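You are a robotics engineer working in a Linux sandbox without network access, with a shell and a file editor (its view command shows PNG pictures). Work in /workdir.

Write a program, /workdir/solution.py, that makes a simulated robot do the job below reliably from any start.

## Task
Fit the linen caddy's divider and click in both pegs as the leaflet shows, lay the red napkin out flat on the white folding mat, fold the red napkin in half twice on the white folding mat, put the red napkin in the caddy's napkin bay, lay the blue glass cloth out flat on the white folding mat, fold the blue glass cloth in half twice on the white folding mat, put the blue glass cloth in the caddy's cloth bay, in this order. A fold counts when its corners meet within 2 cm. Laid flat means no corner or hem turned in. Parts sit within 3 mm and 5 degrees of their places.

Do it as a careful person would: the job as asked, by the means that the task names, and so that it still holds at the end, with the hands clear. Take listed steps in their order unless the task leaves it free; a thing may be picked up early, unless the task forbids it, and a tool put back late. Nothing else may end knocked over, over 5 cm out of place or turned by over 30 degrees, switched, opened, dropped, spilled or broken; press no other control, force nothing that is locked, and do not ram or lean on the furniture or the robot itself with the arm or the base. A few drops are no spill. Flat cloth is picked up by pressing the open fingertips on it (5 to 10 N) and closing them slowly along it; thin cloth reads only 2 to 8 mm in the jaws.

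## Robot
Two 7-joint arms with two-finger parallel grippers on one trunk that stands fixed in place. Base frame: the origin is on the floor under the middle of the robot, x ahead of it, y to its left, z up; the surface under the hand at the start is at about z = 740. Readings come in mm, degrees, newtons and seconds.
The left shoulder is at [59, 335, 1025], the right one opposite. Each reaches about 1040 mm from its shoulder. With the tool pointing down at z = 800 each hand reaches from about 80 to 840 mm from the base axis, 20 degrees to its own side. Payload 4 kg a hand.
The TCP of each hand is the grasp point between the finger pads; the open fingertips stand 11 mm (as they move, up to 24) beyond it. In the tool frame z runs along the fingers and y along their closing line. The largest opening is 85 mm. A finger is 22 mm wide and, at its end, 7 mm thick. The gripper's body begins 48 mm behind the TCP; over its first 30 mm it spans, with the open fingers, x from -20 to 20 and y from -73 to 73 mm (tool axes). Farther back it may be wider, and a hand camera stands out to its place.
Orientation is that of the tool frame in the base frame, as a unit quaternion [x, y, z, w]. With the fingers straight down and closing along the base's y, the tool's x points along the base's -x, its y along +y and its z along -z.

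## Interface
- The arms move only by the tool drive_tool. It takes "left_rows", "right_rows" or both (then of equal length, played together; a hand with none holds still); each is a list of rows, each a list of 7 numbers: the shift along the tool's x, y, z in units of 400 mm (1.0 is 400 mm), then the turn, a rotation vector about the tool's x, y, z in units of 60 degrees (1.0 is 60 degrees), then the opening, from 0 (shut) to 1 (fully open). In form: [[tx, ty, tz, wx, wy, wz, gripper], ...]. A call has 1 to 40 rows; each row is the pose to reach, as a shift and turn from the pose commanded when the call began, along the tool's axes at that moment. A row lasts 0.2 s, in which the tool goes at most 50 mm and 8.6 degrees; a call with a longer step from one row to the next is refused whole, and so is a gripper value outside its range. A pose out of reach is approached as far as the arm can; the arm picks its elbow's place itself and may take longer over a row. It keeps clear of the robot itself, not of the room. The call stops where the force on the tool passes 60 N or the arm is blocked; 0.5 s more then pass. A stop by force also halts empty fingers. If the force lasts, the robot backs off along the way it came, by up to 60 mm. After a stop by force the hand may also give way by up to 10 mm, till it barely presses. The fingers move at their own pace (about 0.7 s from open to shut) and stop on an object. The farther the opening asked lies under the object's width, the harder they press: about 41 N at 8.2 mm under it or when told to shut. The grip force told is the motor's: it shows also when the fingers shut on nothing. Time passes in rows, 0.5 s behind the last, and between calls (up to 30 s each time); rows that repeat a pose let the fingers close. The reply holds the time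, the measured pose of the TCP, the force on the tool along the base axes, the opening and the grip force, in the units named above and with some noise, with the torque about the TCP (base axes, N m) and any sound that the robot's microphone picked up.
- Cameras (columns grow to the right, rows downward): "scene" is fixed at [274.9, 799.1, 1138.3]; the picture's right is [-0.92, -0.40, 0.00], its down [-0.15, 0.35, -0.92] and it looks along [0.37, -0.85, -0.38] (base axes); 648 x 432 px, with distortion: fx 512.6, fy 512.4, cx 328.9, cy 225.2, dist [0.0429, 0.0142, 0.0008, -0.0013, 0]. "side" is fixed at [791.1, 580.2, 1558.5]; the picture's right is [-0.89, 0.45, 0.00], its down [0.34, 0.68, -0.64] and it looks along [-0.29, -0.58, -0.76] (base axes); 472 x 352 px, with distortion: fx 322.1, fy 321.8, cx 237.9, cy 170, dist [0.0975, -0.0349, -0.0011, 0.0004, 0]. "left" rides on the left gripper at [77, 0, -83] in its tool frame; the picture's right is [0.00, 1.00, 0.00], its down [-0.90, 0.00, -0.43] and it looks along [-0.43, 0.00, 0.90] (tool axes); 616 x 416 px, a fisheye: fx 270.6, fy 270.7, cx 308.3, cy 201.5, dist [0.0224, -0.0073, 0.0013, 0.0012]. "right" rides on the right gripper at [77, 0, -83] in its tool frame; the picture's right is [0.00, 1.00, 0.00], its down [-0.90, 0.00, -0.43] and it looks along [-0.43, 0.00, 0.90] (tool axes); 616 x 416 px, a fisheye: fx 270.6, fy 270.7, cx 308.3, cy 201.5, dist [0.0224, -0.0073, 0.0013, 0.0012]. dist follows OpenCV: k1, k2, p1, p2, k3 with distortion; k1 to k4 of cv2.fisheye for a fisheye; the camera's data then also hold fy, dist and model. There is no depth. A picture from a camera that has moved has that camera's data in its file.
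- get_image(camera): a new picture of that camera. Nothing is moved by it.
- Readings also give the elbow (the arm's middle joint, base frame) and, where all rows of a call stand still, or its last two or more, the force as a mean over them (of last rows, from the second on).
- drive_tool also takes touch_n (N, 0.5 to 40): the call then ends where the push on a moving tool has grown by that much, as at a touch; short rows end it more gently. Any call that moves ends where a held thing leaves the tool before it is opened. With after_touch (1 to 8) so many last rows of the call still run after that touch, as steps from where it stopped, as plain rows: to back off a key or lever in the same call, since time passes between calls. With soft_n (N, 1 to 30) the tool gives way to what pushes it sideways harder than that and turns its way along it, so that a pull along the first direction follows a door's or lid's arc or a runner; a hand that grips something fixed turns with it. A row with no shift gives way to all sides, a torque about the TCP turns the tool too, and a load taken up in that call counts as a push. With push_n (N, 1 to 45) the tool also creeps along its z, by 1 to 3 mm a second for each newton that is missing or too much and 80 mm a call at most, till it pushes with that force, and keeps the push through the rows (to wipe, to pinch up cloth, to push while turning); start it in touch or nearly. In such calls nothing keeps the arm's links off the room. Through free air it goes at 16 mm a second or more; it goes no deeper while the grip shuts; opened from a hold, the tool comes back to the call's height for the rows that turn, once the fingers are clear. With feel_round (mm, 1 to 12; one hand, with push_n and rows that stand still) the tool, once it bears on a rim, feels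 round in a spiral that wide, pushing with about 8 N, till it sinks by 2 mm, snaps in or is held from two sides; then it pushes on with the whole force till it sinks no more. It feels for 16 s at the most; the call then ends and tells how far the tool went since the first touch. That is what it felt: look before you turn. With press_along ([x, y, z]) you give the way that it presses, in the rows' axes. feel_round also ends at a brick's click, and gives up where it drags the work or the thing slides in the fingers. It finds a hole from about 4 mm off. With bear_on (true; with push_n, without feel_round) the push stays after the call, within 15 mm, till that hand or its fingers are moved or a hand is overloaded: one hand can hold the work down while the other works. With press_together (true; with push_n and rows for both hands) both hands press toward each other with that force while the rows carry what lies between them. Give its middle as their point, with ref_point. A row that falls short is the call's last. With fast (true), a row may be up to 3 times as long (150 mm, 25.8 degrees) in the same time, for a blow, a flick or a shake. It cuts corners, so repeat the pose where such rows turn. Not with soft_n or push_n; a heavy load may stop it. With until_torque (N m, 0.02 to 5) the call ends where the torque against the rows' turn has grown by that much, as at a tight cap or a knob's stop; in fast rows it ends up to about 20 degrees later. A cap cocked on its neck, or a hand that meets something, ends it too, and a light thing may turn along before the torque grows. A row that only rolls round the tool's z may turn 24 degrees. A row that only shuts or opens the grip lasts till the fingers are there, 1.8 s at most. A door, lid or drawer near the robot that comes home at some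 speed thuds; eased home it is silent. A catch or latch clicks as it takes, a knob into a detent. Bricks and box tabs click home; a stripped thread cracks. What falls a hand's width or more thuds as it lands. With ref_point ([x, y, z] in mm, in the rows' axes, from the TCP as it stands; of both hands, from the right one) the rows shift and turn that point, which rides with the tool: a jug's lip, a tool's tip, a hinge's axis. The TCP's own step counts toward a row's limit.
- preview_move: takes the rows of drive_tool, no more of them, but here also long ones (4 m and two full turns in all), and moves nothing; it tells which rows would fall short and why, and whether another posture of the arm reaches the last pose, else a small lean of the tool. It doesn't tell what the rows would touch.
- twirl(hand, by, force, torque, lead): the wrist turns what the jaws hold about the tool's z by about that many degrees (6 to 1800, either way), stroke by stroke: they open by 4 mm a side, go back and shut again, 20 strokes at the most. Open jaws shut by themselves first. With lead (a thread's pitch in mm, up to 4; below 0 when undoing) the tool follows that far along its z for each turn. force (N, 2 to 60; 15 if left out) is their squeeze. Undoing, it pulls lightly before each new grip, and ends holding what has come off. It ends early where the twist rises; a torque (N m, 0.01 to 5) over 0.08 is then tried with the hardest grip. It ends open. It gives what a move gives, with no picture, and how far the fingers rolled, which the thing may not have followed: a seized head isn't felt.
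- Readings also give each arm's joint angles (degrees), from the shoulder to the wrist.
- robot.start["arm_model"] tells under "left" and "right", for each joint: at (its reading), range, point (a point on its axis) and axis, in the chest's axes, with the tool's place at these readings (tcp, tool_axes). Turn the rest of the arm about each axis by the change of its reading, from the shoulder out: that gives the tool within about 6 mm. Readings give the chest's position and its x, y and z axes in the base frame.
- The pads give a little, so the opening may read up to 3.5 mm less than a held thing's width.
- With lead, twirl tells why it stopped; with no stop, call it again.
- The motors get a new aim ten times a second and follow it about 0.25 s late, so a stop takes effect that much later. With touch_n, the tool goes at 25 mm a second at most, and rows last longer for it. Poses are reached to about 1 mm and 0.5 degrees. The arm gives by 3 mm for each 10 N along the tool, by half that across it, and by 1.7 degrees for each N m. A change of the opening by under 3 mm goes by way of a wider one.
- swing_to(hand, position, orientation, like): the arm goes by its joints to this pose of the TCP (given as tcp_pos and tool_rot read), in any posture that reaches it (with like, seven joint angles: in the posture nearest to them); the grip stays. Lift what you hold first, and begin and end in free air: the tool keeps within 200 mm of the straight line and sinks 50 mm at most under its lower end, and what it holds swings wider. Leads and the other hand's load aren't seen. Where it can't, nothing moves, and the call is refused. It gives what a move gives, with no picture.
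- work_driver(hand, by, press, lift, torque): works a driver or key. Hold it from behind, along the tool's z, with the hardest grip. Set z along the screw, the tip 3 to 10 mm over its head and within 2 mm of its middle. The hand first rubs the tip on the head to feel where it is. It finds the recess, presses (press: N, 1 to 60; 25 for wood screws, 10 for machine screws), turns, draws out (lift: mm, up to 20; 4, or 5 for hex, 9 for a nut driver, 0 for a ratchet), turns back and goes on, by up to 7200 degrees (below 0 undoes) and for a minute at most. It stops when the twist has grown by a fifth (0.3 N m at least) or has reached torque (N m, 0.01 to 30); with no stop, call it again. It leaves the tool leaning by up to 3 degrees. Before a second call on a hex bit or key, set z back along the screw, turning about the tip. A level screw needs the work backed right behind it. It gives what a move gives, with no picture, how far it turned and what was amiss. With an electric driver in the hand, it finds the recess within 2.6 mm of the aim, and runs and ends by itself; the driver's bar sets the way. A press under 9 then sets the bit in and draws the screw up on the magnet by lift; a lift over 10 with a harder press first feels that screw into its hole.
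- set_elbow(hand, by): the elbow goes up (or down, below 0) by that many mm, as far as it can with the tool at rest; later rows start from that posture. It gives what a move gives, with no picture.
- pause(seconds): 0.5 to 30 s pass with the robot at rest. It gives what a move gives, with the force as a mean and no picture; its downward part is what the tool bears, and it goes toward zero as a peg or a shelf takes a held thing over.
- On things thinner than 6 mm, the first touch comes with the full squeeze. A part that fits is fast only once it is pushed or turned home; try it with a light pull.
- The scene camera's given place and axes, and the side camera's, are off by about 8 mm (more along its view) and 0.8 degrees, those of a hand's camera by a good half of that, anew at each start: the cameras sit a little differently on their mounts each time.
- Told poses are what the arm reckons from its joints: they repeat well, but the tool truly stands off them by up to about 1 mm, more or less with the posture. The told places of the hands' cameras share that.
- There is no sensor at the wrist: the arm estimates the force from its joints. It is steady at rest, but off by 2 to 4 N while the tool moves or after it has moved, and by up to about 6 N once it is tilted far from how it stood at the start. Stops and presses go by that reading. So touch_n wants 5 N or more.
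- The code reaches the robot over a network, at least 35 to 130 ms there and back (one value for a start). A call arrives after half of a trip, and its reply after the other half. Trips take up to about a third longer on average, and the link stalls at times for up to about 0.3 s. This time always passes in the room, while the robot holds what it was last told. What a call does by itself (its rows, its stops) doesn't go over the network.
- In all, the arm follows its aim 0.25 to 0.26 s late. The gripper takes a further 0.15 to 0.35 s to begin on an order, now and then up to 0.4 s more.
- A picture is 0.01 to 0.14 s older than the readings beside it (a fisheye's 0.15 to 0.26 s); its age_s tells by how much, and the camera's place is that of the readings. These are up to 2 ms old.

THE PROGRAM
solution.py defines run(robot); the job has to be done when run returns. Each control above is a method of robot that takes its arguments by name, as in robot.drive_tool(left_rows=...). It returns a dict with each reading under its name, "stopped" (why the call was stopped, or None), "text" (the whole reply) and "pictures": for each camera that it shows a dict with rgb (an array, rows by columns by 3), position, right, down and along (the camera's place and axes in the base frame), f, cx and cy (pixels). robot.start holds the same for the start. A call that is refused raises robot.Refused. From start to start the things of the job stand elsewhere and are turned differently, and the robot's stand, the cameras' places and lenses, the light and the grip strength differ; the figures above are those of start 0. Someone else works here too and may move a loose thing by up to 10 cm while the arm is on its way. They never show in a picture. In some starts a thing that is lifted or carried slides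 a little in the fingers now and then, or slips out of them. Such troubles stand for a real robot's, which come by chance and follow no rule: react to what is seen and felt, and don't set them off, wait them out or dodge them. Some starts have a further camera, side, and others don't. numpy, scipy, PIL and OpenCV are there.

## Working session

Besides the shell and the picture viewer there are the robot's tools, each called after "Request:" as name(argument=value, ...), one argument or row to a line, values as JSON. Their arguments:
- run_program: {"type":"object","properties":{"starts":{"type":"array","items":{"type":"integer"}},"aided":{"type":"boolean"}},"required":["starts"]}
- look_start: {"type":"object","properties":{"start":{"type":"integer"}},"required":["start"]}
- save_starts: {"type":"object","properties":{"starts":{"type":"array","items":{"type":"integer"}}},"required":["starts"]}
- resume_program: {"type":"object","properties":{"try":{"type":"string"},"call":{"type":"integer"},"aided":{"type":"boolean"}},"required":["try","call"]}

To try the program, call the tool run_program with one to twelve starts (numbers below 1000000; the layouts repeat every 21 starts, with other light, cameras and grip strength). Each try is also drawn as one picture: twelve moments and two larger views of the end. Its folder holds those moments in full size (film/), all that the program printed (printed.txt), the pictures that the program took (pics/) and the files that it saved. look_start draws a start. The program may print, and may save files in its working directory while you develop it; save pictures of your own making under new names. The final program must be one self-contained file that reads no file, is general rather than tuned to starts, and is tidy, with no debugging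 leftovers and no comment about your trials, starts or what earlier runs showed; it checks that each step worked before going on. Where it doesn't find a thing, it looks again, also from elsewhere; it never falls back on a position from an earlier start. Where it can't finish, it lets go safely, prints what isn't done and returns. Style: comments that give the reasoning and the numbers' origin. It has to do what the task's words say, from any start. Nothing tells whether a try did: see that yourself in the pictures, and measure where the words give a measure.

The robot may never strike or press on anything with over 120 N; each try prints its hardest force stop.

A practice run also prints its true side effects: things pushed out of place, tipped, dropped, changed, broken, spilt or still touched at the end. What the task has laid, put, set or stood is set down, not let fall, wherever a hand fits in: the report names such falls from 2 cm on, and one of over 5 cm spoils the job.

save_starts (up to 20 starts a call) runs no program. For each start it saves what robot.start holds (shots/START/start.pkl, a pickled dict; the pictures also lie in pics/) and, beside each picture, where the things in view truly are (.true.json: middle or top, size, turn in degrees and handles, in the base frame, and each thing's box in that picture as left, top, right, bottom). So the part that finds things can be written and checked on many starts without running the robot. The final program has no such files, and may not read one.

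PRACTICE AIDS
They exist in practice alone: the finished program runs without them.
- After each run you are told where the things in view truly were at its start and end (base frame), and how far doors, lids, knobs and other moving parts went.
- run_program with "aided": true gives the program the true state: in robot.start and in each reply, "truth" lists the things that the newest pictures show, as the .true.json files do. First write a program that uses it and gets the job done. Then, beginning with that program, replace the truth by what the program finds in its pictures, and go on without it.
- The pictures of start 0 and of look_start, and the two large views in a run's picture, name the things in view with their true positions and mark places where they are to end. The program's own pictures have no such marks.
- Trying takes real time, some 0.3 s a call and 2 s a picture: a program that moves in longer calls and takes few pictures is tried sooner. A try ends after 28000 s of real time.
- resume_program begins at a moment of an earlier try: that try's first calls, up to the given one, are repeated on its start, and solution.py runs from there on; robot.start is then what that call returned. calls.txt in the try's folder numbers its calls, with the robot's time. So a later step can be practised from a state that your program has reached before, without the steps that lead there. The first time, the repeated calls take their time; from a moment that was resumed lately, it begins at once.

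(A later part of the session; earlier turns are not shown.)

Request:
run_program(
  starts=[3549,3571,3594,3616,3638,3662,3685,3707,3730,3752,3775,3797],
  aided=true,
)

```text
start 3549: the program ran to its end; ended at 322 s after 137 calls; force stops 0; side effects: none; picture: runs/077_start3549/film.png
truly, at the start (base frame, mm): caddy divider middle [737.0, -29.0, 779.0], turned -86.0 degrees; red marker peg middle [802.0, -79.0, 754.0], turned -17.0 degrees; blue marker peg middle [627.0, -157.0, 756.0], turned 151.0 degrees; red napkin middle [448.0, -328.0, 759.0], its own corners [[470.0, -340.0, 741.0], [373.0, -248.0, 741.0], [367.0, -292.0, 741.0], [442.0, -376.0, 741.0]], 25% lying open; white folding mat top [498.0, -35.0, 742.0], turned 90.0 degrees; caddy's napkin bay top [439.0, 253.0, 744.0], turned 90.0 degrees; blue glass cloth middle [591.0, -462.0, 762.0], its own corners [[521.0, -461.0, 743.0], [561.0, -524.0, 741.0], [643.0, -514.0, 741.0], [577.0, -440.0, 741.0]], 23% lying open; caddy's cloth bay top [635.0, 253.0, 744.0], turned 90.0 degrees; linen caddy middle [537.0, 266.0, 760.0], turned 0.0 degrees; parts holder middle [720.0, -30.0, 754.0], turned -86.0 degrees
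truly, at the end (base frame, mm): caddy divider middle [737.0, -29.0, 779.0], turned -86.0 degrees; red marker peg middle [802.0, -79.0, 754.0], turned -17.0 degrees; blue marker peg middle [416.0, -720.0, 754.0], turned 155.0 degrees; red napkin middle [449.0, -328.0, 759.0], its own corners [[470.0, -340.0, 741.0], [373.0, -248.0, 741.0], [367.0, -292.0, 741.0], [442.0, -376.0, 741.0]], 26% lying open; white folding mat top [498.0, -35.0, 742.0], turned 90.0 degrees; caddy's napkin bay top [439.0, 253.0, 744.0], turned 90.0 degrees; blue glass cloth middle [527.0, -78.0, 755.0], its own corners [[433.0, -10.0, 743.0], [499.0, 72.0, 752.0], [585.0, -25.0, 747.0], [599.0, -259.0, 752.0]], 37% lying open; caddy's cloth bay top [635.0, 253.0, 744.0], turned 90.0 degrees; descaler carton middle [439.0, 540.0, 749.0], turned -4.0 degrees; test strip case middle [564.0, 545.0, 748.0], turned 5.0 degrees; brown mailer right inner wall middle [462.0, 652.0, 741.0], turned to 0.0 degrees (shut 90.0, open 0.0); brown mailer right wall top middle [462.0, 689.0, 741.0], turned to 0.0 degrees (shut 90.0, open 0.0); brown mailer right outer wall middle [462.0, 727.0, 741.0], turned to -0.0 degrees (shut 90.0, open 0.0); brown mailer right back ear middle [549.0, 741.0, 741.0], turned to 0.0 degrees (shut 90.0, open 0.0); brown mailer right front ear middle [375.0, 741.0, 741.0], turned to -0.0 degrees (shut 90.0, open 0.0); linen caddy middle [537.0, 266.0, 760.0], turned 0.0 degrees
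truly, parts that move: brown mailer right inner wall turns from 90 (shut) to 0 (open) degrees: 0 at the start, 0 to 0 on the way, 0 at the end; brown mailer right wall top turns from 90 (shut) to 0 (open) degrees: 0 at the start, 0 to 0 on the way, 0 at the end; brown mailer right outer wall turns from 90 (shut) to 0 (open) degrees: -0 at the start, -0 to -0 on the way, -0 at the end; brown mailer right back ear turns from 90 (shut) to 0 (open) degrees: 0 at the start, 0 to 0 on the way, 0 at the end; brown mailer right front ear turns from 90 (shut) to 0 (open) degrees: -0 at the start, -0 to -0 on the way, -0 at the end

start 3571: the program ran to its end; ended at 536 s after 212 calls; force stops 0; side effects: none; picture: runs/077_start3571/film.png
truly, at the start (base frame, mm): caddy divider middle [625.0, -135.0, 779.0], turned -90.0 degrees; red marker peg middle [500.0, -258.0, 756.0], turned -87.0 degrees; blue marker peg middle [430.0, -168.0, 756.0], turned 79.0 degrees; red napkin middle [348.0, -428.0, 759.0], its own corners [[370.0, -440.0, 741.0], [272.0, -348.0, 741.0], [267.0, -392.0, 741.0], [342.0, -477.0, 741.0]], 25% lying open; white folding mat top [397.0, -135.0, 742.0], turned 90.0 degrees; caddy's napkin bay top [339.0, 153.0, 744.0], turned 90.0 degrees; blue glass cloth middle [491.0, -562.0, 762.0], its own corners [[421.0, -561.0, 743.0], [460.0, -624.0, 741.0], [542.0, -614.0, 741.0], [477.0, -540.0, 741.0]], 23% lying open; caddy's cloth bay top [535.0, 153.0, 744.0], turned 90.0 degrees; linen caddy middle [437.0, 165.0, 760.0], turned 0.0 degrees; parts holder middle [608.0, -135.0, 754.0], turned -90.0 degrees
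truly, at the end (base frame, mm): caddy divider middle [625.0, -135.0, 779.0], turned -90.0 degrees; red marker peg middle [315.0, -681.0, 754.0], turned 66.0 degrees; blue marker peg middle [570.0, -460.0, 750.0], turned 39.0 degrees; red napkin middle [316.0, -131.0, 747.0], its own corners [[266.0, -281.0, 743.0], [245.0, -270.0, 743.0], [274.0, -7.0, 753.0], [257.0, 1.0, 767.0]], 47% lying open; white folding mat top [397.0, -135.0, 742.0], turned 90.0 degrees; caddy's napkin bay top [339.0, 153.0, 744.0], turned 90.0 degrees; blue glass cloth middle [491.0, -562.0, 762.0], its own corners [[421.0, -561.0, 743.0], [460.0, -624.0, 741.0], [542.0, -614.0, 741.0], [477.0, -540.0, 741.0]], 23% lying open; caddy's cloth bay top [535.0, 153.0, 744.0], turned 90.0 degrees; test strip case middle [464.0, 445.0, 748.0], turned 5.0 degrees; brown mailer right inner wall middle [362.0, 552.0, 741.0], turned to 0.0 degrees (shut 90.0, open 0.0); descaler carton middle [339.0, 440.0, 749.0], turned -4.0 degrees; brown mailer right front ear middle [275.0, 641.0, 741.0], turned to -0.0 degrees (shut 90.0, open 0.0); linen caddy middle [437.0, 165.0, 760.0], turned 0.0 degrees
truly, parts that move: brown mailer right inner wall turns from 90 (shut) to 0 (open) degrees: 0 at the start, 0 to 0 on the way, 0 at the end; brown mailer right back ear turns from 90 (shut) to 0 (open) degrees: 0 at the start, 0 to 0 on the way, 0 at the end; brown mailer right wall top turns from 90 (shut) to 0 (open) degrees: 0 at the start, 0 to 0 on the way, 0 at the end; brown mailer right lid wing turns from 90 (shut) to 0 (open) degrees: 0 at the start, 0 to 0 on the way, 0 at the end; brown mailer right outer wall turns from 90 (shut) to 0 (open) degrees: -0 at the start, -0 to -0 on the way, -0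 at the end; brown mailer right front ear turns from 90 (shut) to 0 (open) degrees: -0 at the start, -0 to -0 on the way, -0 at the end; brown mailer front wall turns from 90 (shut) to 0 (open) degrees: 0 at the start, 0 to 0 on the way, 0 at the end; brown mailer back wall turns from 90 (shut) to 0 (open) degrees: -0 at the start, -0 to -0 on the way, -0 at the end

start 3594: the program ran to its end; ended at 538 s after 230 calls; force stops 0; side effects: none; picture: runs/077_start3594/film.png
truly, at the start (base frame, mm): caddy divider middle [685.0, -76.0, 779.0], turned -94.0 degrees; red marker peg middle [747.0, -62.0, 754.0], turned 161.0 degrees; blue marker peg middle [669.0, 115.0, 754.0], turned 66.0 degrees; red napkin middle [398.0, -328.0, 759.0], its own corners [[420.0, -340.0, 741.0], [323.0, -248.0, 741.0], [317.0, -292.0, 741.0], [392.0, -376.0, 741.0]], 25% lying open; white folding mat top [448.0, -35.0, 742.0], turned 90.0 degrees; caddy's napkin bay top [389.0, 253.0, 744.0], turned 90.0 degrees; blue glass cloth middle [541.0, -462.0, 762.0], its own corners [[471.0, -461.0, 743.0], [511.0, -524.0, 741.0], [593.0, -514.0, 741.0], [527.0, -440.0, 741.0]], 23% lying open; caddy's cloth bay top [585.0, 253.0, 744.0], turned 90.0 degrees; parts holder middle [668.0, -74.0, 754.0], turned -94.0 degrees; linen caddy middle [487.0, 266.0, 760.0], turned 0.0 degrees; leaflet middle [884.0, -2.0, 873.0], turned -89.0 degrees
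truly, at the end (base frame, mm): caddy divider middle [685.0, -76.0, 779.0], turned -94.0 degrees; red marker peg middle [747.0, -62.0, 754.0], turned 161.0 degrees; blue marker peg middle [669.0, 115.0, 754.0], turned 66.0 degrees; red napkin middle [398.0, -328.0, 759.0], its own corners [[420.0, -340.0, 741.0], [323.0, -248.0, 741.0], [317.0, -292.0, 741.0], [392.0, -376.0, 741.0]], 25% lying open; white folding mat top [448.0, -35.0, 742.0], turned 90.0 degrees; caddy's napkin bay top [389.0, 253.0, 744.0], turned 90.0 degrees; blue glass cloth middle [583.0, 257.0, 751.0], its own corners [[666.0, 191.0, 753.0], [667.0, 221.0, 746.0], [643.0, 183.0, 745.0], [631.0, 175.0, 754.0]], 28% lying open; caddy's cloth bay top [585.0, 253.0, 744.0], turned 90.0 degrees; linen caddy middle [487.0, 266.0, 760.0], turned 0.0 degrees; test strip case middle [514.0, 545.0, 748.0], turned 5.0 degrees; descaler carton middle [389.0, 540.0, 749.0], turned -4.0 degrees
truly, parts that move: brown mailer right inner wall turns from 90 (shut) to 0 (open) degrees: 0 at the start, 0 to 0 on the way, 0 at the end; brown mailer right wall top turns from 90 (shut) to 0 (open) degrees: 0 at the start, 0 to 0 on the way, 0 at the end; brown mailer right outer wall turns from 90 (shut) to 0 (open) degrees: -0 at the start, -0 to -0 on the way, -0 at the end; brown mailer right back ear turns from 90 (shut) to 0 (open) degrees: 0 at the start, 0 to 0 on the way, 0 at the end; brown mailer right lid wing turns from 90 (shut) to 0 (open) degrees: 0 at the start, 0 to 0 on the way, 0 at the end; brown mailer right front ear turns from 90 (shut) to 0 (open) degrees: -0 at the start, -0 to -0 on the way, -0 at the end

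start 3616: the program ran to its end; ended at 578 s after 255 calls; force stops 0; side effects: none; picture: runs/077_start3616/film.png
truly, at the start (base frame, mm): caddy divider middle [725.0, -135.0, 779.0], turned -90.0 degrees; red marker peg middle [612.0, -267.0, 756.0], turned 0.0 degrees; blue marker peg middle [779.0, 4.0, 754.0], turned -92.0 degrees; red napkin middle [448.0, -428.0, 759.0], its own corners [[470.0, -440.0, 741.0], [373.0, -348.0, 741.0], [367.0, -392.0, 741.0], [442.0, -476.0, 741.0]], 25% lying open; white folding mat top [498.0, -135.0, 742.0], turned 90.0 degrees; caddy's napkin bay top [439.0, 153.0, 744.0], turned 90.0 degrees; blue glass cloth middle [591.0, -562.0, 762.0], its own corners [[521.0, -561.0, 743.0], [561.0, -624.0, 741.0], [643.0, -614.0, 741.0], [577.0, -540.0, 741.0]], 23% lying open; caddy's cloth bay top [635.0, 153.0, 744.0], turned 90.0 degrees; linen caddy middle [537.0, 166.0, 760.0], turned 0.0 degrees; parts holder middle [708.0, -135.0, 754.0], turned -90.0 degrees
truly, at the end (base frame, mm): caddy divider middle [725.0, -135.0, 779.0], turned -90.0 degrees; red marker peg middle [397.0, -788.0, 750.0], turned -12.0 degrees; blue marker peg middle [779.0, 4.0, 754.0], turned -92.0 degrees; red napkin middle [438.0, 173.0, 750.0], its own corners [[502.0, 100.0, 753.0], [456.0, 96.0, 756.0], [486.0, 131.0, 747.0], [525.0, 126.0, 758.0]], 26% lying open; white folding mat top [498.0, -135.0, 742.0], turned 90.0 degrees; caddy's napkin bay top [439.0, 153.0, 744.0], turned 90.0 degrees; blue glass cloth middle [591.0, -562.0, 762.0], its own corners [[521.0, -561.0, 743.0], [561.0, -624.0, 741.0], [643.0, -614.0, 741.0], [577.0, -540.0, 741.0]], 23% lying open; caddy's cloth bay top [635.0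, 153.0, 744.0], turned 90.0 degrees; linen caddy middle [537.0, 166.0, 760.0], turned 0.0 degrees; descaler carton middle [439.0, 440.0, 749.0], turned -4.0 degrees; test strip case middle [564.0, 445.0, 748.0], turned 5.0 degrees
truly, parts that move: brown mailer right inner wall turns from 90 (shut) to 0 (open) degrees: 0 at the start, 0 to 0 on the way, 0 at the end; brown mailer right wall top turns from 90 (shut) to 0 (open) degrees: 0 at the start, 0 to 0 on the way, 0 at the end; brown mailer right outer wall turns from 90 (shut) to 0 (open) degrees: -0 at the start, -0 to -0 on the way, -0 at the end; brown mailer right back ear turns from 90 (shut) to 0 (open) degrees: 0 at the start, 0 to 0 on the way, 0 at the end; brown mailer right front ear turns from 90 (shut) to 0 (open) degrees: -0 at the start, -0 to -0 on the way, -0 at the end; brown mailer right lid wing turns from 90 (shut) to 0 (open) degrees: 0 at the start, 0 to 0 on the way, 0 at the end

start 3638: the program ran to its end; ended at 517 s after 215 calls; force stops 0; side effects: none; picture: runs/077_start3638/film.png
truly, at the start (base frame, mm): caddy divider middle [771.0, -146.0, 779.0], turned -90.0 degrees; red marker peg middle [860.0, -223.0, 754.0], turned 11.0 degrees; blue marker peg middle [665.0, -257.0, 756.0], turned -58.0 degrees; red napkin middle [498.0, -478.0, 759.0], its own corners [[520.0, -490.0, 741.0], [422.0, -398.0, 741.0], [417.0, -442.0, 741.0], [492.0, -527.0, 741.0]], 25% lying open; white folding mat top [547.0, -185.0, 742.0], turned 90.0 degrees; caddy's napkin bay top [489.0, 103.0, 744.0], turned 90.0 degrees; blue glass cloth middle [641.0, -612.0, 762.0], its own corners [[571.0, -611.0, 743.0], [610.0, -674.0, 741.0], [692.0, -664.0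, 741.0], [627.0, -590.0, 741.0]], 23% lying open; caddy's cloth bay top [685.0, 103.0, 744.0], turned 90.0 degrees; linen caddy middle [587.0, 115.0, 760.0], turned 0.0 degrees; parts holder middle [754.0, -146.0, 754.0], turned -90.0 degrees
truly, at the end (base frame, mm): caddy divider middle [771.0, -146.0, 779.0], turned -90.0 degrees; red marker peg middle [860.0, -223.0, 754.0], turned 11.0 degrees; blue marker peg middle [472.0, -656.0, 754.0], turned 60.0 degrees; red napkin middle [499.0, -478.0, 759.0], its own corners [[520.0, -490.0, 741.0], [426.0, -393.0, 741.0], [417.0, -442.0, 741.0], [492.0, -527.0, 741.0]], 26% lying open; white folding mat top [547.0, -185.0, 742.0], turned 90.0 degrees; caddy's napkin bay top [489.0, 103.0, 744.0], turned 90.0 degrees; blue glass cloth middle [702.0, 115.0, 750.0], its own corners [[647.0, 34.0, 750.0], [628.0, 70.0, 747.0], [658.0, 30.0, 747.0], [646.0, 39.0, 753.0]], 27% lying open; caddy's cloth bay top [685.0, 103.0, 744.0], turned 90.0 degrees; brown mailer right wall top middle [512.0, 539.0, 741.0], turned to 0.0 degrees (shut 90.0, open 0.0); brown mailer right inner wall middle [512.0, 502.0, 741.0], turned to 0.0 degrees (shut 90.0, open 0.0); brown mailer right outer wall middle [512.0, 577.0, 741.0], turned to -0.0 degrees (shut 90.0, open 0.0); brown mailer right front ear middle [425.0, 591.0, 741.0], turned to -0.0 degrees (shut 90.0, open 0.0); descaler carton middle [489.0, 390.0, 749.0], turned -4.0 degrees; brown mailer right back ear middle [599.0, 591.0, 741.0], turned to 0.0 degrees (shut 90.0, open 0.0); brown mailer middle [512.0, 710.0, 741.0], turned -90.0 degrees; brown mailer front wall middle [424.0, 710.0, 741.0], turned to 0.0 degrees (shut 90.0, open 0.0)
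truly, parts that move: brown mailer right inner wall turns from 90 (shut) to 0 (open) degrees: 0 at the start, 0 to 0 on the way, 0 at the end; brown mailer right wall top turns from 90 (shut) to 0 (open) degrees: 0 at the start, 0 to 0 on the way, 0 at the end; brown mailer right outer wall turns from 90 (shut) to 0 (open) degrees: -0 at the start, -0 to -0 on the way, -0 at the end; brown mailer right front ear turns from 90 (shut) to 0 (open) degrees: -0 at the start, -0 to -0 on the way, -0 at the end; brown mailer right back ear turns from 90 (shut) to 0 (open) degrees: 0 at the start, 0 to 0 on the way, 0 at the end; brown mailer front wall turns from 90 (shut) to 0 (open) degrees: 0 at the start, 0 to 0 on the way, 0 at the end; brown mailer right lid wing turns from 90 (shut) to 0 (open) degrees: 0 at the start, 0 to 0 on the way, 0 at the end

start 3662: the program ran to its end; ended at 550 s after 255 calls; force stops 0; side effects: none; picture: runs/077_start3662/film.png
truly, at the start (base frame, mm): caddy divider middle [718.0, -96.0, 779.0], turned -89.0 degrees; red marker peg middle [721.0, -231.0, 754.0], turned 170.0 degrees; blue marker peg middle [798.0, -93.0, 754.0], turned -102.0 degrees; red napkin middle [448.0, -378.0, 759.0], its own corners [[470.0, -390.0, 741.0], [373.0, -298.0, 741.0], [367.0, -342.0, 741.0], [442.0, -426.0, 741.0]], 25% lying open; white folding mat top [498.0, -85.0, 742.0], turned 90.0 degrees; caddy's napkin bay top [439.0, 203.0, 744.0], turned 90.0 degrees; blue glass cloth middle [591.0, -512.0, 762.0], its own corners [[521.0, -511.0, 743.0], [561.0, -574.0, 741.0], [643.0, -564.0, 741.0], [577.0, -490.0, 741.0]], 23% lying open; caddy's cloth bay top [635.0, 203.0, 744.0], turned 90.0 degrees; linen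 caddy middle [537.0, 216.0, 760.0], turned 0.0 degrees; parts holder middle [701.0, -97.0, 754.0], turned -89.0 degrees
truly, at the end (base frame, mm): caddy divider middle [730.0, -100.0, 779.0], turned -91.0 degrees; red marker peg middle [721.0, -231.0, 754.0], turned 170.0 degrees; blue marker peg middle [798.0, -93.0, 754.0], turned -102.0 degrees; red napkin middle [441.0, 223.0, 750.0], its own corners [[371.0, 154.0, 746.0], [378.0, 171.0, 760.0], [375.0, 151.0, 758.0], [377.0, 156.0, 747.0]], 25% lying open; white folding mat top [498.0, -85.0, 742.0], turned 90.0 degrees; caddy's napkin bay top [439.0, 203.0, 744.0], turned 90.0 degrees; blue glass cloth middle [591.0, -512.0, 762.0], its own corners [[521.0, -511.0, 743.0], [561.0, -574.0, 741.0], [643.0, -564.0, 741.0], [577.0, -490.0, 741.0]], 23% lying open; caddy's cloth bay top [635.0, 203.0, 744.0], turned 90.0 degrees; linen caddy middle [537.0, 216.0, 760.0], turned 0.0 degrees; descaler carton middle [439.0, 490.0, 749.0], turned -4.0 degrees; test strip case middle [564.0, 495.0, 748.0], turned 5.0 degrees
truly, parts that move: brown mailer right inner wall turns from 90 (shut) to 0 (open) degrees: 0 at the start, 0 to 0 on the way, 0 at the end; brown mailer right wall top turns from 90 (shut) to 0 (open) degrees: 0 at the start, 0 to 0 on the way, 0 at the end; brown mailer right outer wall turns from 90 (shut) to 0 (open) degrees: -0 at the start, -0 to -0 on the way, -0 at the end; brown mailer right back ear turns from 90 (shut) to 0 (open) degrees: 0 at the start, 0 to 0 on the way, 0 at the end; brown mailer right lid wing turns from 90 (shut) to 0 (open) degrees: 0 at the start, 0 to 0 on the way, 0 at the end; brown mailer right front ear turns from 90 (shut) to 0 (open) degrees: -0 at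 the start, -0 to -0 on the way, -0 at the end; brown mailer front wall turns from 90 (shut) to 0 (open) degrees: 0 at the start, 0 to 0 on the way, 0 at the end; brown mailer back wall turns from 90 (shut) to 0 (open) degrees: -0 at the start, -0 to -0 on the way, -0 at the end

start 3685: the program ran to its end; ended at 355 s after 145 calls; force stops 0; side effects: none; picture: runs/077_start3685/film.png
truly, at the start (base frame, mm): caddy divider middle [820.0, -142.0, 779.0], turned -88.0 degrees; red marker peg middle [867.0, -1.0, 754.0], turned -16.0 degrees; blue marker peg middle [627.0, -163.0, 756.0], turned 10.0 degrees; red napkin middle [548.0, -378.0, 759.0], its own corners [[570.0, -390.0, 741.0], [473.0, -298.0, 741.0], [467.0, -342.0, 741.0], [542.0, -426.0, 741.0]], 25% lying open; white folding mat top [598.0, -85.0, 742.0], turned 90.0 degrees; caddy's napkin bay top [539.0, 203.0, 744.0], turned 90.0 degrees; blue glass cloth middle [691.0, -511.0, 762.0], its own corners [[621.0, -511.0, 743.0], [661.0, -574.0, 741.0], [743.0, -564.0, 741.0], [677.0, -490.0, 741.0]], 23% lying open; caddy's cloth bay top [735.0, 203.0, 744.0], turned 90.0 degrees; linen caddy middle [637.0, 216.0, 760.0], turned 0.0 degrees
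truly, at the end (base frame, mm): caddy divider middle [820.0, -142.0, 779.0], turned -88.0 degrees; red marker peg middle [867.0, -1.0, 754.0], turned -16.0 degrees; blue marker peg middle [640.0, -255.0, 751.0], turned 4.0 degrees; red napkin middle [548.0, -378.0, 759.0], its own corners [[570.0, -390.0, 741.0], [473.0, -298.0, 741.0], [467.0, -342.0, 741.0], [542.0, -426.0, 741.0]], 25% lying open; white folding mat top [598.0, -85.0, 742.0], turned 90.0 degrees; caddy's napkin bay top [539.0, 203.0, 744.0], turned 90.0 degrees; blue glass cloth middle [647.0, -109.0, 755.0], its own corners [[586.0, -69.0, 743.0], [693.0, -303.0, 741.0], [576.0, -61.0, 752.0], [663.0, 39.0, 762.0]], 41% lying open; caddy's cloth bay top [735.0, 203.0, 744.0], turned 90.0 degrees; descaler carton middle [539.0, 490.0, 749.0], turned -4.0 degrees; brown mailer right inner wall middle [562.0, 602.0, 741.0], turned to 0.0 degrees (shut 90.0, open 0.0); brown mailer right wall top middle [562.0, 639.0, 741.0], turned to 0.0 degrees (shut 90.0, open 0.0); brown mailer right front ear middle [475.0, 691.0, 741.0], turned to -0.0 degrees (shut 90.0, open 0.0); brown mailer right outer wall middle [562.0, 677.0, 741.0], turned to -0.0 degrees (shut 90.0, open 0.0); test strip case middle [664.0, 495.0, 748.0], turned 5.0 degrees; brown mailer right back ear middle [649.0, 691.0, 741.0], turned to 0.0 degrees (shut 90.0, open 0.0); brown mailer front wall middle [473.0, 810.0, 741.0], turned to 0.0 degrees (shut 90.0, open 0.0)
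truly, parts that move: brown mailer right inner wall turns from 90 (shut) to 0 (open) degrees: 0 at the start, 0 to 0 on the way, 0 at the end; brown mailer right wall top turns from 90 (shut) to 0 (open) degrees: 0 at the start, 0 to 0 on the way, 0 at the end; brown mailer right front ear turns from 90 (shut) to 0 (open) degrees: -0 at the start, -0 to -0 on the way, -0 at the end; brown mailer right outer wall turns from 90 (shut) to 0 (open) degrees: -0 at the start, -0 to -0 on the way, -0 at the end; brown mailer right back ear turns from 90 (shut) to 0 (open) degrees: 0 at the start, 0 to 0 on the way, 0 at the end; brown mailer front wall turns from 90 (shut) to 0 (open) degrees: 0 at the start, 0 to 0 on the way, 0 at the end; brown mailer right lid wing turns from 90 (shut) to 0 (open) degrees: 0 at the start, 0 to 0 on the way, 0 at the end

start 3707: the program ran to its end; ended at 548 s after 242 calls; force stops 0; side effects: none; picture: runs/077_start3707/film.png
truly, at the start (base frame, mm): caddy divider middle [825.0, -35.0, 779.0], turned -90.0 degrees; red marker peg middle [662.0, -164.0, 756.0], turned -58.0 degrees; blue marker peg middle [897.0, 54.0, 754.0], turned -162.0 degrees; red napkin middle [548.0, -328.0, 759.0], its own corners [[570.0, -340.0, 741.0], [473.0, -248.0, 741.0], [467.0, -292.0, 741.0], [542.0, -376.0, 741.0]], 25% lying open; white folding mat top [598.0, -35.0, 742.0], turned 90.0 degrees; caddy's napkin bay top [539.0, 253.0, 744.0], turned 90.0 degrees; blue glass cloth middle [691.0, -461.0, 762.0], its own corners [[621.0, -461.0, 743.0], [661.0, -524.0, 741.0], [743.0, -514.0, 741.0], [677.0, -440.0, 741.0]], 23% lying open; caddy's cloth bay top [735.0, 253.0, 744.0], turned 90.0 degrees; linen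 caddy middle [637.0, 266.0, 760.0], turned 0.0 degrees
truly, at the end (base frame, mm): caddy divider middle [825.0, -35.0, 779.0], turned -90.0 degrees; red marker peg middle [587.0, -146.0, 752.0], turned -36.0 degrees; blue marker peg middle [897.0, 54.0, 754.0], turned -162.0 degrees; red napkin middle [549.0, 283.0, 753.0], its own corners [[486.0, 223.0, 745.0], [488.0, 244.0, 757.0], [497.0, 250.0, 745.0], [490.0, 214.0, 749.0]], 22% lying open; white folding mat top [598.0, -35.0, 742.0], turned 90.0 degrees; caddy's napkin bay top [539.0, 253.0, 744.0], turned 90.0 degrees; blue glass cloth middle [691.0, -461.0, 762.0], its own corners [[621.0, -461.0, 743.0], [661.0, -524.0, 741.0], [743.0, -514.0, 741.0], [677.0, -440.0, 741.0]], 23% lying open; caddy's cloth bay top [735.0, 253.0, 744.0], turned 90.0 degrees; linen caddy middle [637.0, 266.0, 760.0], turned 0.0 degrees; descaler carton middle [539.0, 540.0, 749.0], turned -4.0 degrees; test strip case middle [664.0, 545.0, 748.0], turned 5.0 degrees
truly, parts that move: brown mailer right inner wall turns from 90 (shut) to 0 (open) degrees: 0 at the start, 0 to 0 on the way, 0 at the end; brown mailer right wall top turns from 90 (shut) to 0 (open) degrees: 0 at the start, 0 to 0 on the way, 0 at the end; brown mailer right front ear turns from 90 (shut) to 0 (open) degrees: -0 at the start, -0 to -0 on the way, -0 at the end; brown mailer right outer wall turns from 90 (shut) to 0 (open) degrees: -0 at the start, -0 to -0 on the way, -0 at the end; brown mailer right back ear turns from 90 (shut) to 0 (open) degrees: 0 at the start, 0 to 0 on the way, 0 at the end; brown mailer front wall turns from 90 (shut) to 0 (open) degrees: 0 at the start, 0 to 0 on the way, 0 at the end

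start 3730: the program ran to its end; ended at 523 s after 224 calls; force stops 0; side effects: none; picture: runs/077_start3730/film.png
truly, at the start (base frame, mm): caddy divider middle [687.0, -114.0, 779.0], turned -94.0 degrees; red marker peg middle [701.0, -278.0, 754.0], turned -161.0 degrees; blue marker peg middle [740.0, -220.0, 754.0], turned 172.0 degrees; red napkin middle [398.0, -428.0, 759.0], its own corners [[420.0, -440.0, 741.0], [322.0, -348.0, 741.0], [317.0, -392.0, 741.0], [392.0, -477.0, 741.0]], 25% lying open; white folding mat top [447.0, -135.0, 742.0], turned 90.0 degrees; caddy's napkin bay top [389.0, 153.0, 744.0], turned 90.0 degrees; blue glass cloth middle [541.0, -562.0, 762.0], its own corners [[471.0, -561.0, 743.0], [510.0, -624.0, 741.0], [592.0, -614.0, 741.0], [527.0, -540.0, 741.0]], 23% lying open; caddy's cloth bay top [585.0, 153.0, 744.0], turned 90.0 degrees; linen caddy middle [487.0, 165.0, 760.0], turned 0.0 degrees; parts holder middle [670.0, -113.0, 754.0], turned -94.0 degrees
truly, at the end (base frame, mm): caddy divider middle [687.0, -114.0, 779.0], turned -94.0 degrees; red marker peg middle [701.0, -278.0, 754.0], turned -161.0 degrees; blue marker peg middle [740.0, -220.0, 754.0], turned 172.0 degrees; red napkin middle [382.0, -319.0, 753.0], its own corners [[325.0, -376.0, 756.0], [349.0, -229.0, 747.0], [367.0, -235.0, 743.0], [376.0, -368.0, 740.0]], 23% lying open; white folding mat top [447.0, -135.0, 742.0], turned 90.0 degrees; caddy's napkin bay top [389.0, 153.0, 744.0], turned 90.0 degrees; blue glass cloth middle [368.0, -165.0, 746.0], its own corners [[295.0, -22.0, 743.0], [306.0, -289.0, 743.0], [284.0, -293.0, 748.0], [299.0, -19.0, 744.0]], 51% lying open; caddy's cloth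 bay top [585.0, 153.0, 744.0], turned 90.0 degrees; brown mailer right inner wall middle [412.0, 552.0, 741.0], turned to 0.0 degrees (shut 90.0, open 0.0); test strip case middle [514.0, 445.0, 748.0], turned 5.0 degrees; brown mailer right wall top middle [412.0, 589.0, 741.0], turned to 0.0 degrees (shut 90.0, open 0.0); descaler carton middle [389.0, 440.0, 749.0], turned -4.0 degrees; brown mailer right outer wall middle [412.0, 627.0, 741.0], turned to -0.0 degrees (shut 90.0, open 0.0); brown mailer right back ear middle [499.0, 641.0, 741.0], turned to 0.0 degrees (shut 90.0, open 0.0); brown mailer right lid wing middle [587.0, 647.0, 741.0], turned to 0.0 degrees (shut 90.0, open 0.0); brown mailer right front ear middle [325.0, 641.0, 741.0], turned to -0.0 degrees (shut 90.0, open 0.0)
truly, parts that move: brown mailer right inner wall turns from 90 (shut) to 0 (open) degrees: 0 at the start, 0 to 0 on the way, 0 at the end; brown mailer right wall top turns from 90 (shut) to 0 (open) degrees: 0 at the start, 0 to 0 on the way, 0 at the end; brown mailer right outer wall turns from 90 (shut) to 0 (open) degrees: -0 at the start, -0 to -0 on the way, -0 at the end; brown mailer right back ear turns from 90 (shut) to 0 (open) degrees: 0 at the start, 0 to 0 on the way, 0 at the end; brown mailer right lid wing turns from 90 (shut) to 0 (open) degrees: 0 at the start, 0 to 0 on the way, 0 at the end; brown mailer right front ear turns from 90 (shut) to 0 (open) degrees: -0 at the start, -0 to -0 on the way, -0 at the end

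start 3752: the program ran to its end; ended at 358 s after 168 calls; force stops 1, the hardest at 60 N; side effects: none; picture: runs/077_start3752/film.png
truly, at the start (base frame, mm): caddy divider middle [784.0, 15.0, 779.0], turned -98.0 degrees; red marker peg middle [648.0, -79.0, 756.0], turned -107.0 degrees; blue marker peg middle [809.0, -179.0, 754.0], turned 153.0 degrees; red napkin middle [498.0, -328.0, 759.0], its own corners [[520.0, -340.0, 741.0], [423.0, -248.0, 741.0], [417.0, -292.0, 741.0], [492.0, -376.0, 741.0]], 25% lying open; white folding mat top [548.0, -35.0, 742.0], turned 90.0 degrees; caddy's napkin bay top [489.0, 253.0, 744.0], turned 90.0 degrees; blue glass cloth middle [641.0, -462.0, 762.0], its own corners [[571.0, -461.0, 743.0], [611.0, -524.0, 741.0], [693.0, -514.0, 741.0], [627.0, -440.0, 741.0]], 23% lying open; caddy's cloth bay top [685.0, 253.0, 744.0], turned 90.0 degrees; linen caddy middle [587.0, 266.0, 760.0], turned 0.0 degrees
truly, at the end (base frame, mm): caddy divider middle [784.0, 15.0, 779.0], turned -98.0 degrees; red marker peg middle [462.0, -726.0, 750.0], turned -137.0 degrees; blue marker peg middle [809.0, -179.0, 754.0], turned 153.0 degrees; red napkin middle [469.0, 6.0, 750.0], its own corners [[426.0, -88.0, 744.0], [394.0, -26.0, 753.0], [426.0, -80.0, 750.0], [425.0, -78.0, 750.0]], 25% lying open; white folding mat top [548.0, -35.0, 742.0], turned 90.0 degrees; caddy's napkin bay top [489.0, 253.0, 744.0], turned 90.0 degrees; blue glass cloth middle [641.0, -462.0, 762.0], its own corners [[571.0, -461.0, 743.0], [611.0, -524.0, 741.0], [693.0, -514.0, 741.0], [627.0, -440.0, 741.0]], 23% lying open; caddy's cloth bay top [685.0, 253.0, 744.0], turned 90.0 degrees; descaler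 carton middle [489.0, 540.0, 749.0], turned -4.0 degrees; brown mailer right inner wall middle [512.0, 652.0, 741.0], turned to 0.0 degrees (shut 90.0, open 0.0); test strip case middle [614.0, 545.0, 748.0], turned 5.0 degrees; brown mailer right outer wall middle [512.0, 727.0, 741.0], turned to -0.0 degrees (shut 90.0, open 0.0); brown mailer right front ear middle [425.0, 741.0, 741.0], turned to -0.0 degrees (shut 90.0, open 0.0); brown mailer right back ear middle [599.0, 741.0, 741.0], turned to 0.0 degrees (shut 90.0, open 0.0); linen caddy middle [587.0, 266.0, 760.0], turned 0.0 degrees; brown mailer right lid wing middle [687.0, 748.0, 741.0], turned to 0.0 degrees (shut 90.0, open 0.0)
truly, parts that move: brown mailer right inner wall turns from 90 (shut) to 0 (open) degrees: 0 at the start, 0 to 0 on the way, 0 at the end; brown mailer right wall top turns from 90 (shut) to 0 (open) degrees: 0 at the start, 0 to 0 on the way, 0 at the end; brown mailer right outer wall turns from 90 (shut) to 0 (open) degrees: -0 at the start, -0 to -0 on the way, -0 at the end; brown mailer right front ear turns from 90 (shut) to 0 (open) degrees: -0 at the start, -0 to -0 on the way, -0 at the end; brown mailer right back ear turns from 90 (shut) to 0 (open) degrees: 0 at the start, 0 to 0 on the way, 0 at the end; brown mailer right lid wing turns from 90 (shut) to 0 (open) degrees: 0 at the start, 0 to 0 on the way, 0 at the end

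start 3775: the program ran to its end; ended at 336 s after 164 calls; force stops 0; side effects: none; picture: runs/077_start3775/film.png
truly, at the start (base frame, mm): caddy divider middle [674.0, 15.0, 779.0], turned -90.0 degrees; red marker peg middle [752.0, -23.0, 754.0], turned -85.0 degrees; blue marker peg middle [514.0, -17.0, 756.0], turned -7.0 degrees; red napkin middle [398.0, -278.0, 759.0], its own corners [[420.0, -290.0, 741.0], [323.0, -198.0, 741.0], [317.0, -242.0, 741.0], [392.0, -326.0, 741.0]], 25% lying open; white folding mat top [447.0, 15.0, 742.0], turned 90.0 degrees; caddy's napkin bay top [389.0, 303.0, 744.0], turned 90.0 degrees; blue glass cloth middle [541.0, -412.0, 762.0], its own corners [[471.0, -411.0, 743.0], [511.0, -474.0, 741.0], [593.0, -464.0, 741.0], [527.0, -390.0, 741.0]], 23% lying open; caddy's cloth bay top [585.0, 303.0, 744.0], turned 90.0 degrees; linen caddy middle [487.0, 316.0, 760.0], turned 0.0 degrees; parts holder middle [657.0, 15.0, 754.0], turned -90.0 degrees
truly, at the end (base frame, mm): caddy divider middle [674.0, 15.0, 779.0], turned -90.0 degrees; red marker peg middle [752.0, -23.0, 754.0], turned -85.0 degrees; blue marker peg middle [337.0, -615.0, 750.0], turned 18.0 degrees; red napkin middle [399.0, -278.0, 759.0], its own corners [[420.0, -290.0, 741.0], [335.0, -189.0, 741.0], [317.0, -242.0, 741.0], [392.0, -326.0, 741.0]], 25% lying open; white folding mat top [447.0, 15.0, 742.0], turned 90.0 degrees; caddy's napkin bay top [389.0, 303.0, 744.0], turned 90.0 degrees; blue glass cloth middle [439.0, -15.0, 746.0], its own corners [[604.0, 113.0, 752.0], [547.0, -135.0, 775.0], [293.0, -105.0, 743.0], [304.0, 111.0, 750.0]], 87% lying open; caddy's cloth bay top [585.0, 303.0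, 744.0], turned 90.0 degrees; test strip case middle [514.0, 595.0, 748.0], turned 5.0 degrees; descaler carton middle [389.0, 590.0, 749.0], turned -4.0 degrees; brown mailer right inner wall middle [412.0, 702.0, 741.0], turned to 0.0 degrees (shut 90.0, open 0.0); linen caddy middle [487.0, 316.0, 760.0], turned 0.0 degrees; brown mailer right wall top middle [412.0, 739.0, 741.0], turned to 0.0 degrees (shut 90.0, open 0.0); brown mailer right outer wall middle [412.0, 777.0, 741.0], turned to -0.0 degrees (shut 90.0, open 0.0); brown mailer right back ear middle [499.0, 791.0, 741.0], turned to 0.0 degrees (shut 90.0, open 0.0); brown mailer right lid wing middle [587.0, 798.0, 741.0], turned to 0.0 degrees (shut 90.0, open 0.0)
truly, parts that move: brown mailer right inner wall turns from 90 (shut) to 0 (open) degrees: 0 at the start, 0 to 0 on the way, 0 at the end; brown mailer right wall top turns from 90 (shut) to 0 (open) degrees: 0 at the start, 0 to 0 on the way, 0 at the end; brown mailer right outer wall turns from 90 (shut) to 0 (open) degrees: -0 at the start, -0 to -0 on the way, -0 at the end; brown mailer right back ear turns from 90 (shut) to 0 (open) degrees: 0 at the start, 0 to 0 on the way, 0 at the end; brown mailer right lid wing turns from 90 (shut) to 0 (open) degrees: 0 at the start, 0 to 0 on the way, 0 at the end

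start 3797: the program ran to its end; ended at 442 s after 190 calls; force stops 0; side effects: none; picture: runs/077_start3797/film.png
truly, at the start (base frame, mm): caddy divider middle [777.0, -136.0, 779.0], turned -93.0 degrees; red marker peg middle [601.0, -160.0, 756.0], turned 90.0 degrees; blue marker peg middle [607.0, -221.0, 756.0], turned -49.0 degrees; red napkin middle [498.0, -428.0, 759.0], its own corners [[520.0, -440.0, 741.0], [423.0, -348.0, 741.0], [417.0, -392.0, 741.0], [492.0, -476.0, 741.0]], 25% lying open; white folding mat top [548.0, -135.0, 742.0], turned 90.0 degrees; caddy's napkin bay top [489.0, 153.0, 744.0], turned 90.0 degrees; blue glass cloth middle [641.0, -562.0, 762.0], its own corners [[571.0, -561.0, 743.0], [611.0, -624.0, 741.0], [693.0, -614.0, 741.0], [627.0, -540.0, 741.0]], 23% lying open; caddy's cloth bay top [685.0, 153.0, 744.0], turned 90.0 degrees; linen caddy middle [587.0, 166.0, 760.0], turned 0.0 degrees
truly, at the end (base frame, mm): caddy divider middle [777.0, -136.0, 779.0], turned -93.0 degrees; red marker peg middle [441.0, -700.0, 750.0], turned -24.0 degrees; blue marker peg middle [500.0, -820.0, 750.0], turned 123.0 degrees; red napkin middle [512.0, -165.0, 749.0], its own corners [[515.0, -258.0, 753.0], [430.0, -257.0, 756.0], [433.0, -266.0, 743.0], [588.0, -189.0, 760.0]], 31% lying open; white folding mat top [548.0, -135.0, 742.0], turned 90.0 degrees; caddy's napkin bay top [489.0, 153.0, 744.0], turned 90.0 degrees; blue glass cloth middle [641.0, -562.0, 762.0], its own corners [[571.0, -561.0, 743.0], [611.0, -624.0, 741.0], [693.0, -614.0, 741.0], [627.0, -540.0, 741.0]], 23% lying open; caddy's cloth bay top [685.0, 153.0, 744.0], turned 90.0 degrees; brown mailer right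 inner wall middle [512.0, 552.0, 741.0], turned to 0.0 degrees (shut 90.0, open 0.0); descaler carton middle [489.0, 440.0, 749.0], turned -4.0 degrees; brown mailer right wall top middle [512.0, 589.0, 741.0], turned to 0.0 degrees (shut 90.0, open 0.0); brown mailer right outer wall middle [512.0, 627.0, 741.0], turned to -0.0 degrees (shut 90.0, open 0.0); brown mailer right front ear middle [425.0, 641.0, 741.0], turned to -0.0 degrees (shut 90.0, open 0.0); test strip case middle [614.0, 445.0, 748.0], turned 5.0 degrees; brown mailer right back ear middle [599.0, 641.0, 741.0], turned to 0.0 degrees (shut 90.0, open 0.0); brown mailer middle [512.0, 760.0, 741.0], turned -90.0 degrees
truly, parts that move: brown mailer right inner wall turns from 90 (shut) to 0 (open) degrees: 0 at the start, 0 to 0 on the way, 0 at the end; brown mailer right wall top turns from 90 (shut) to 0 (open) degrees: 0 at the start, 0 to 0 on the way, 0 at the end; brown mailer right outer wall turns from 90 (shut) to 0 (open) degrees: -0 at the start, -0 to -0 on the way, -0 at the end; brown mailer right front ear turns from 90 (shut) to 0 (open) degrees: -0 at the start, -0 to -0 on the way, -0 at the end; brown mailer right back ear turns from 90 (shut) to 0 (open) degrees: 0 at the start, 0 to 0 on the way, 0 at the end; brown mailer right lid wing turns from 90 (shut) to 0 (open) degrees: 0 at the start, 0 to 0 on the way, 0 at the end
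```

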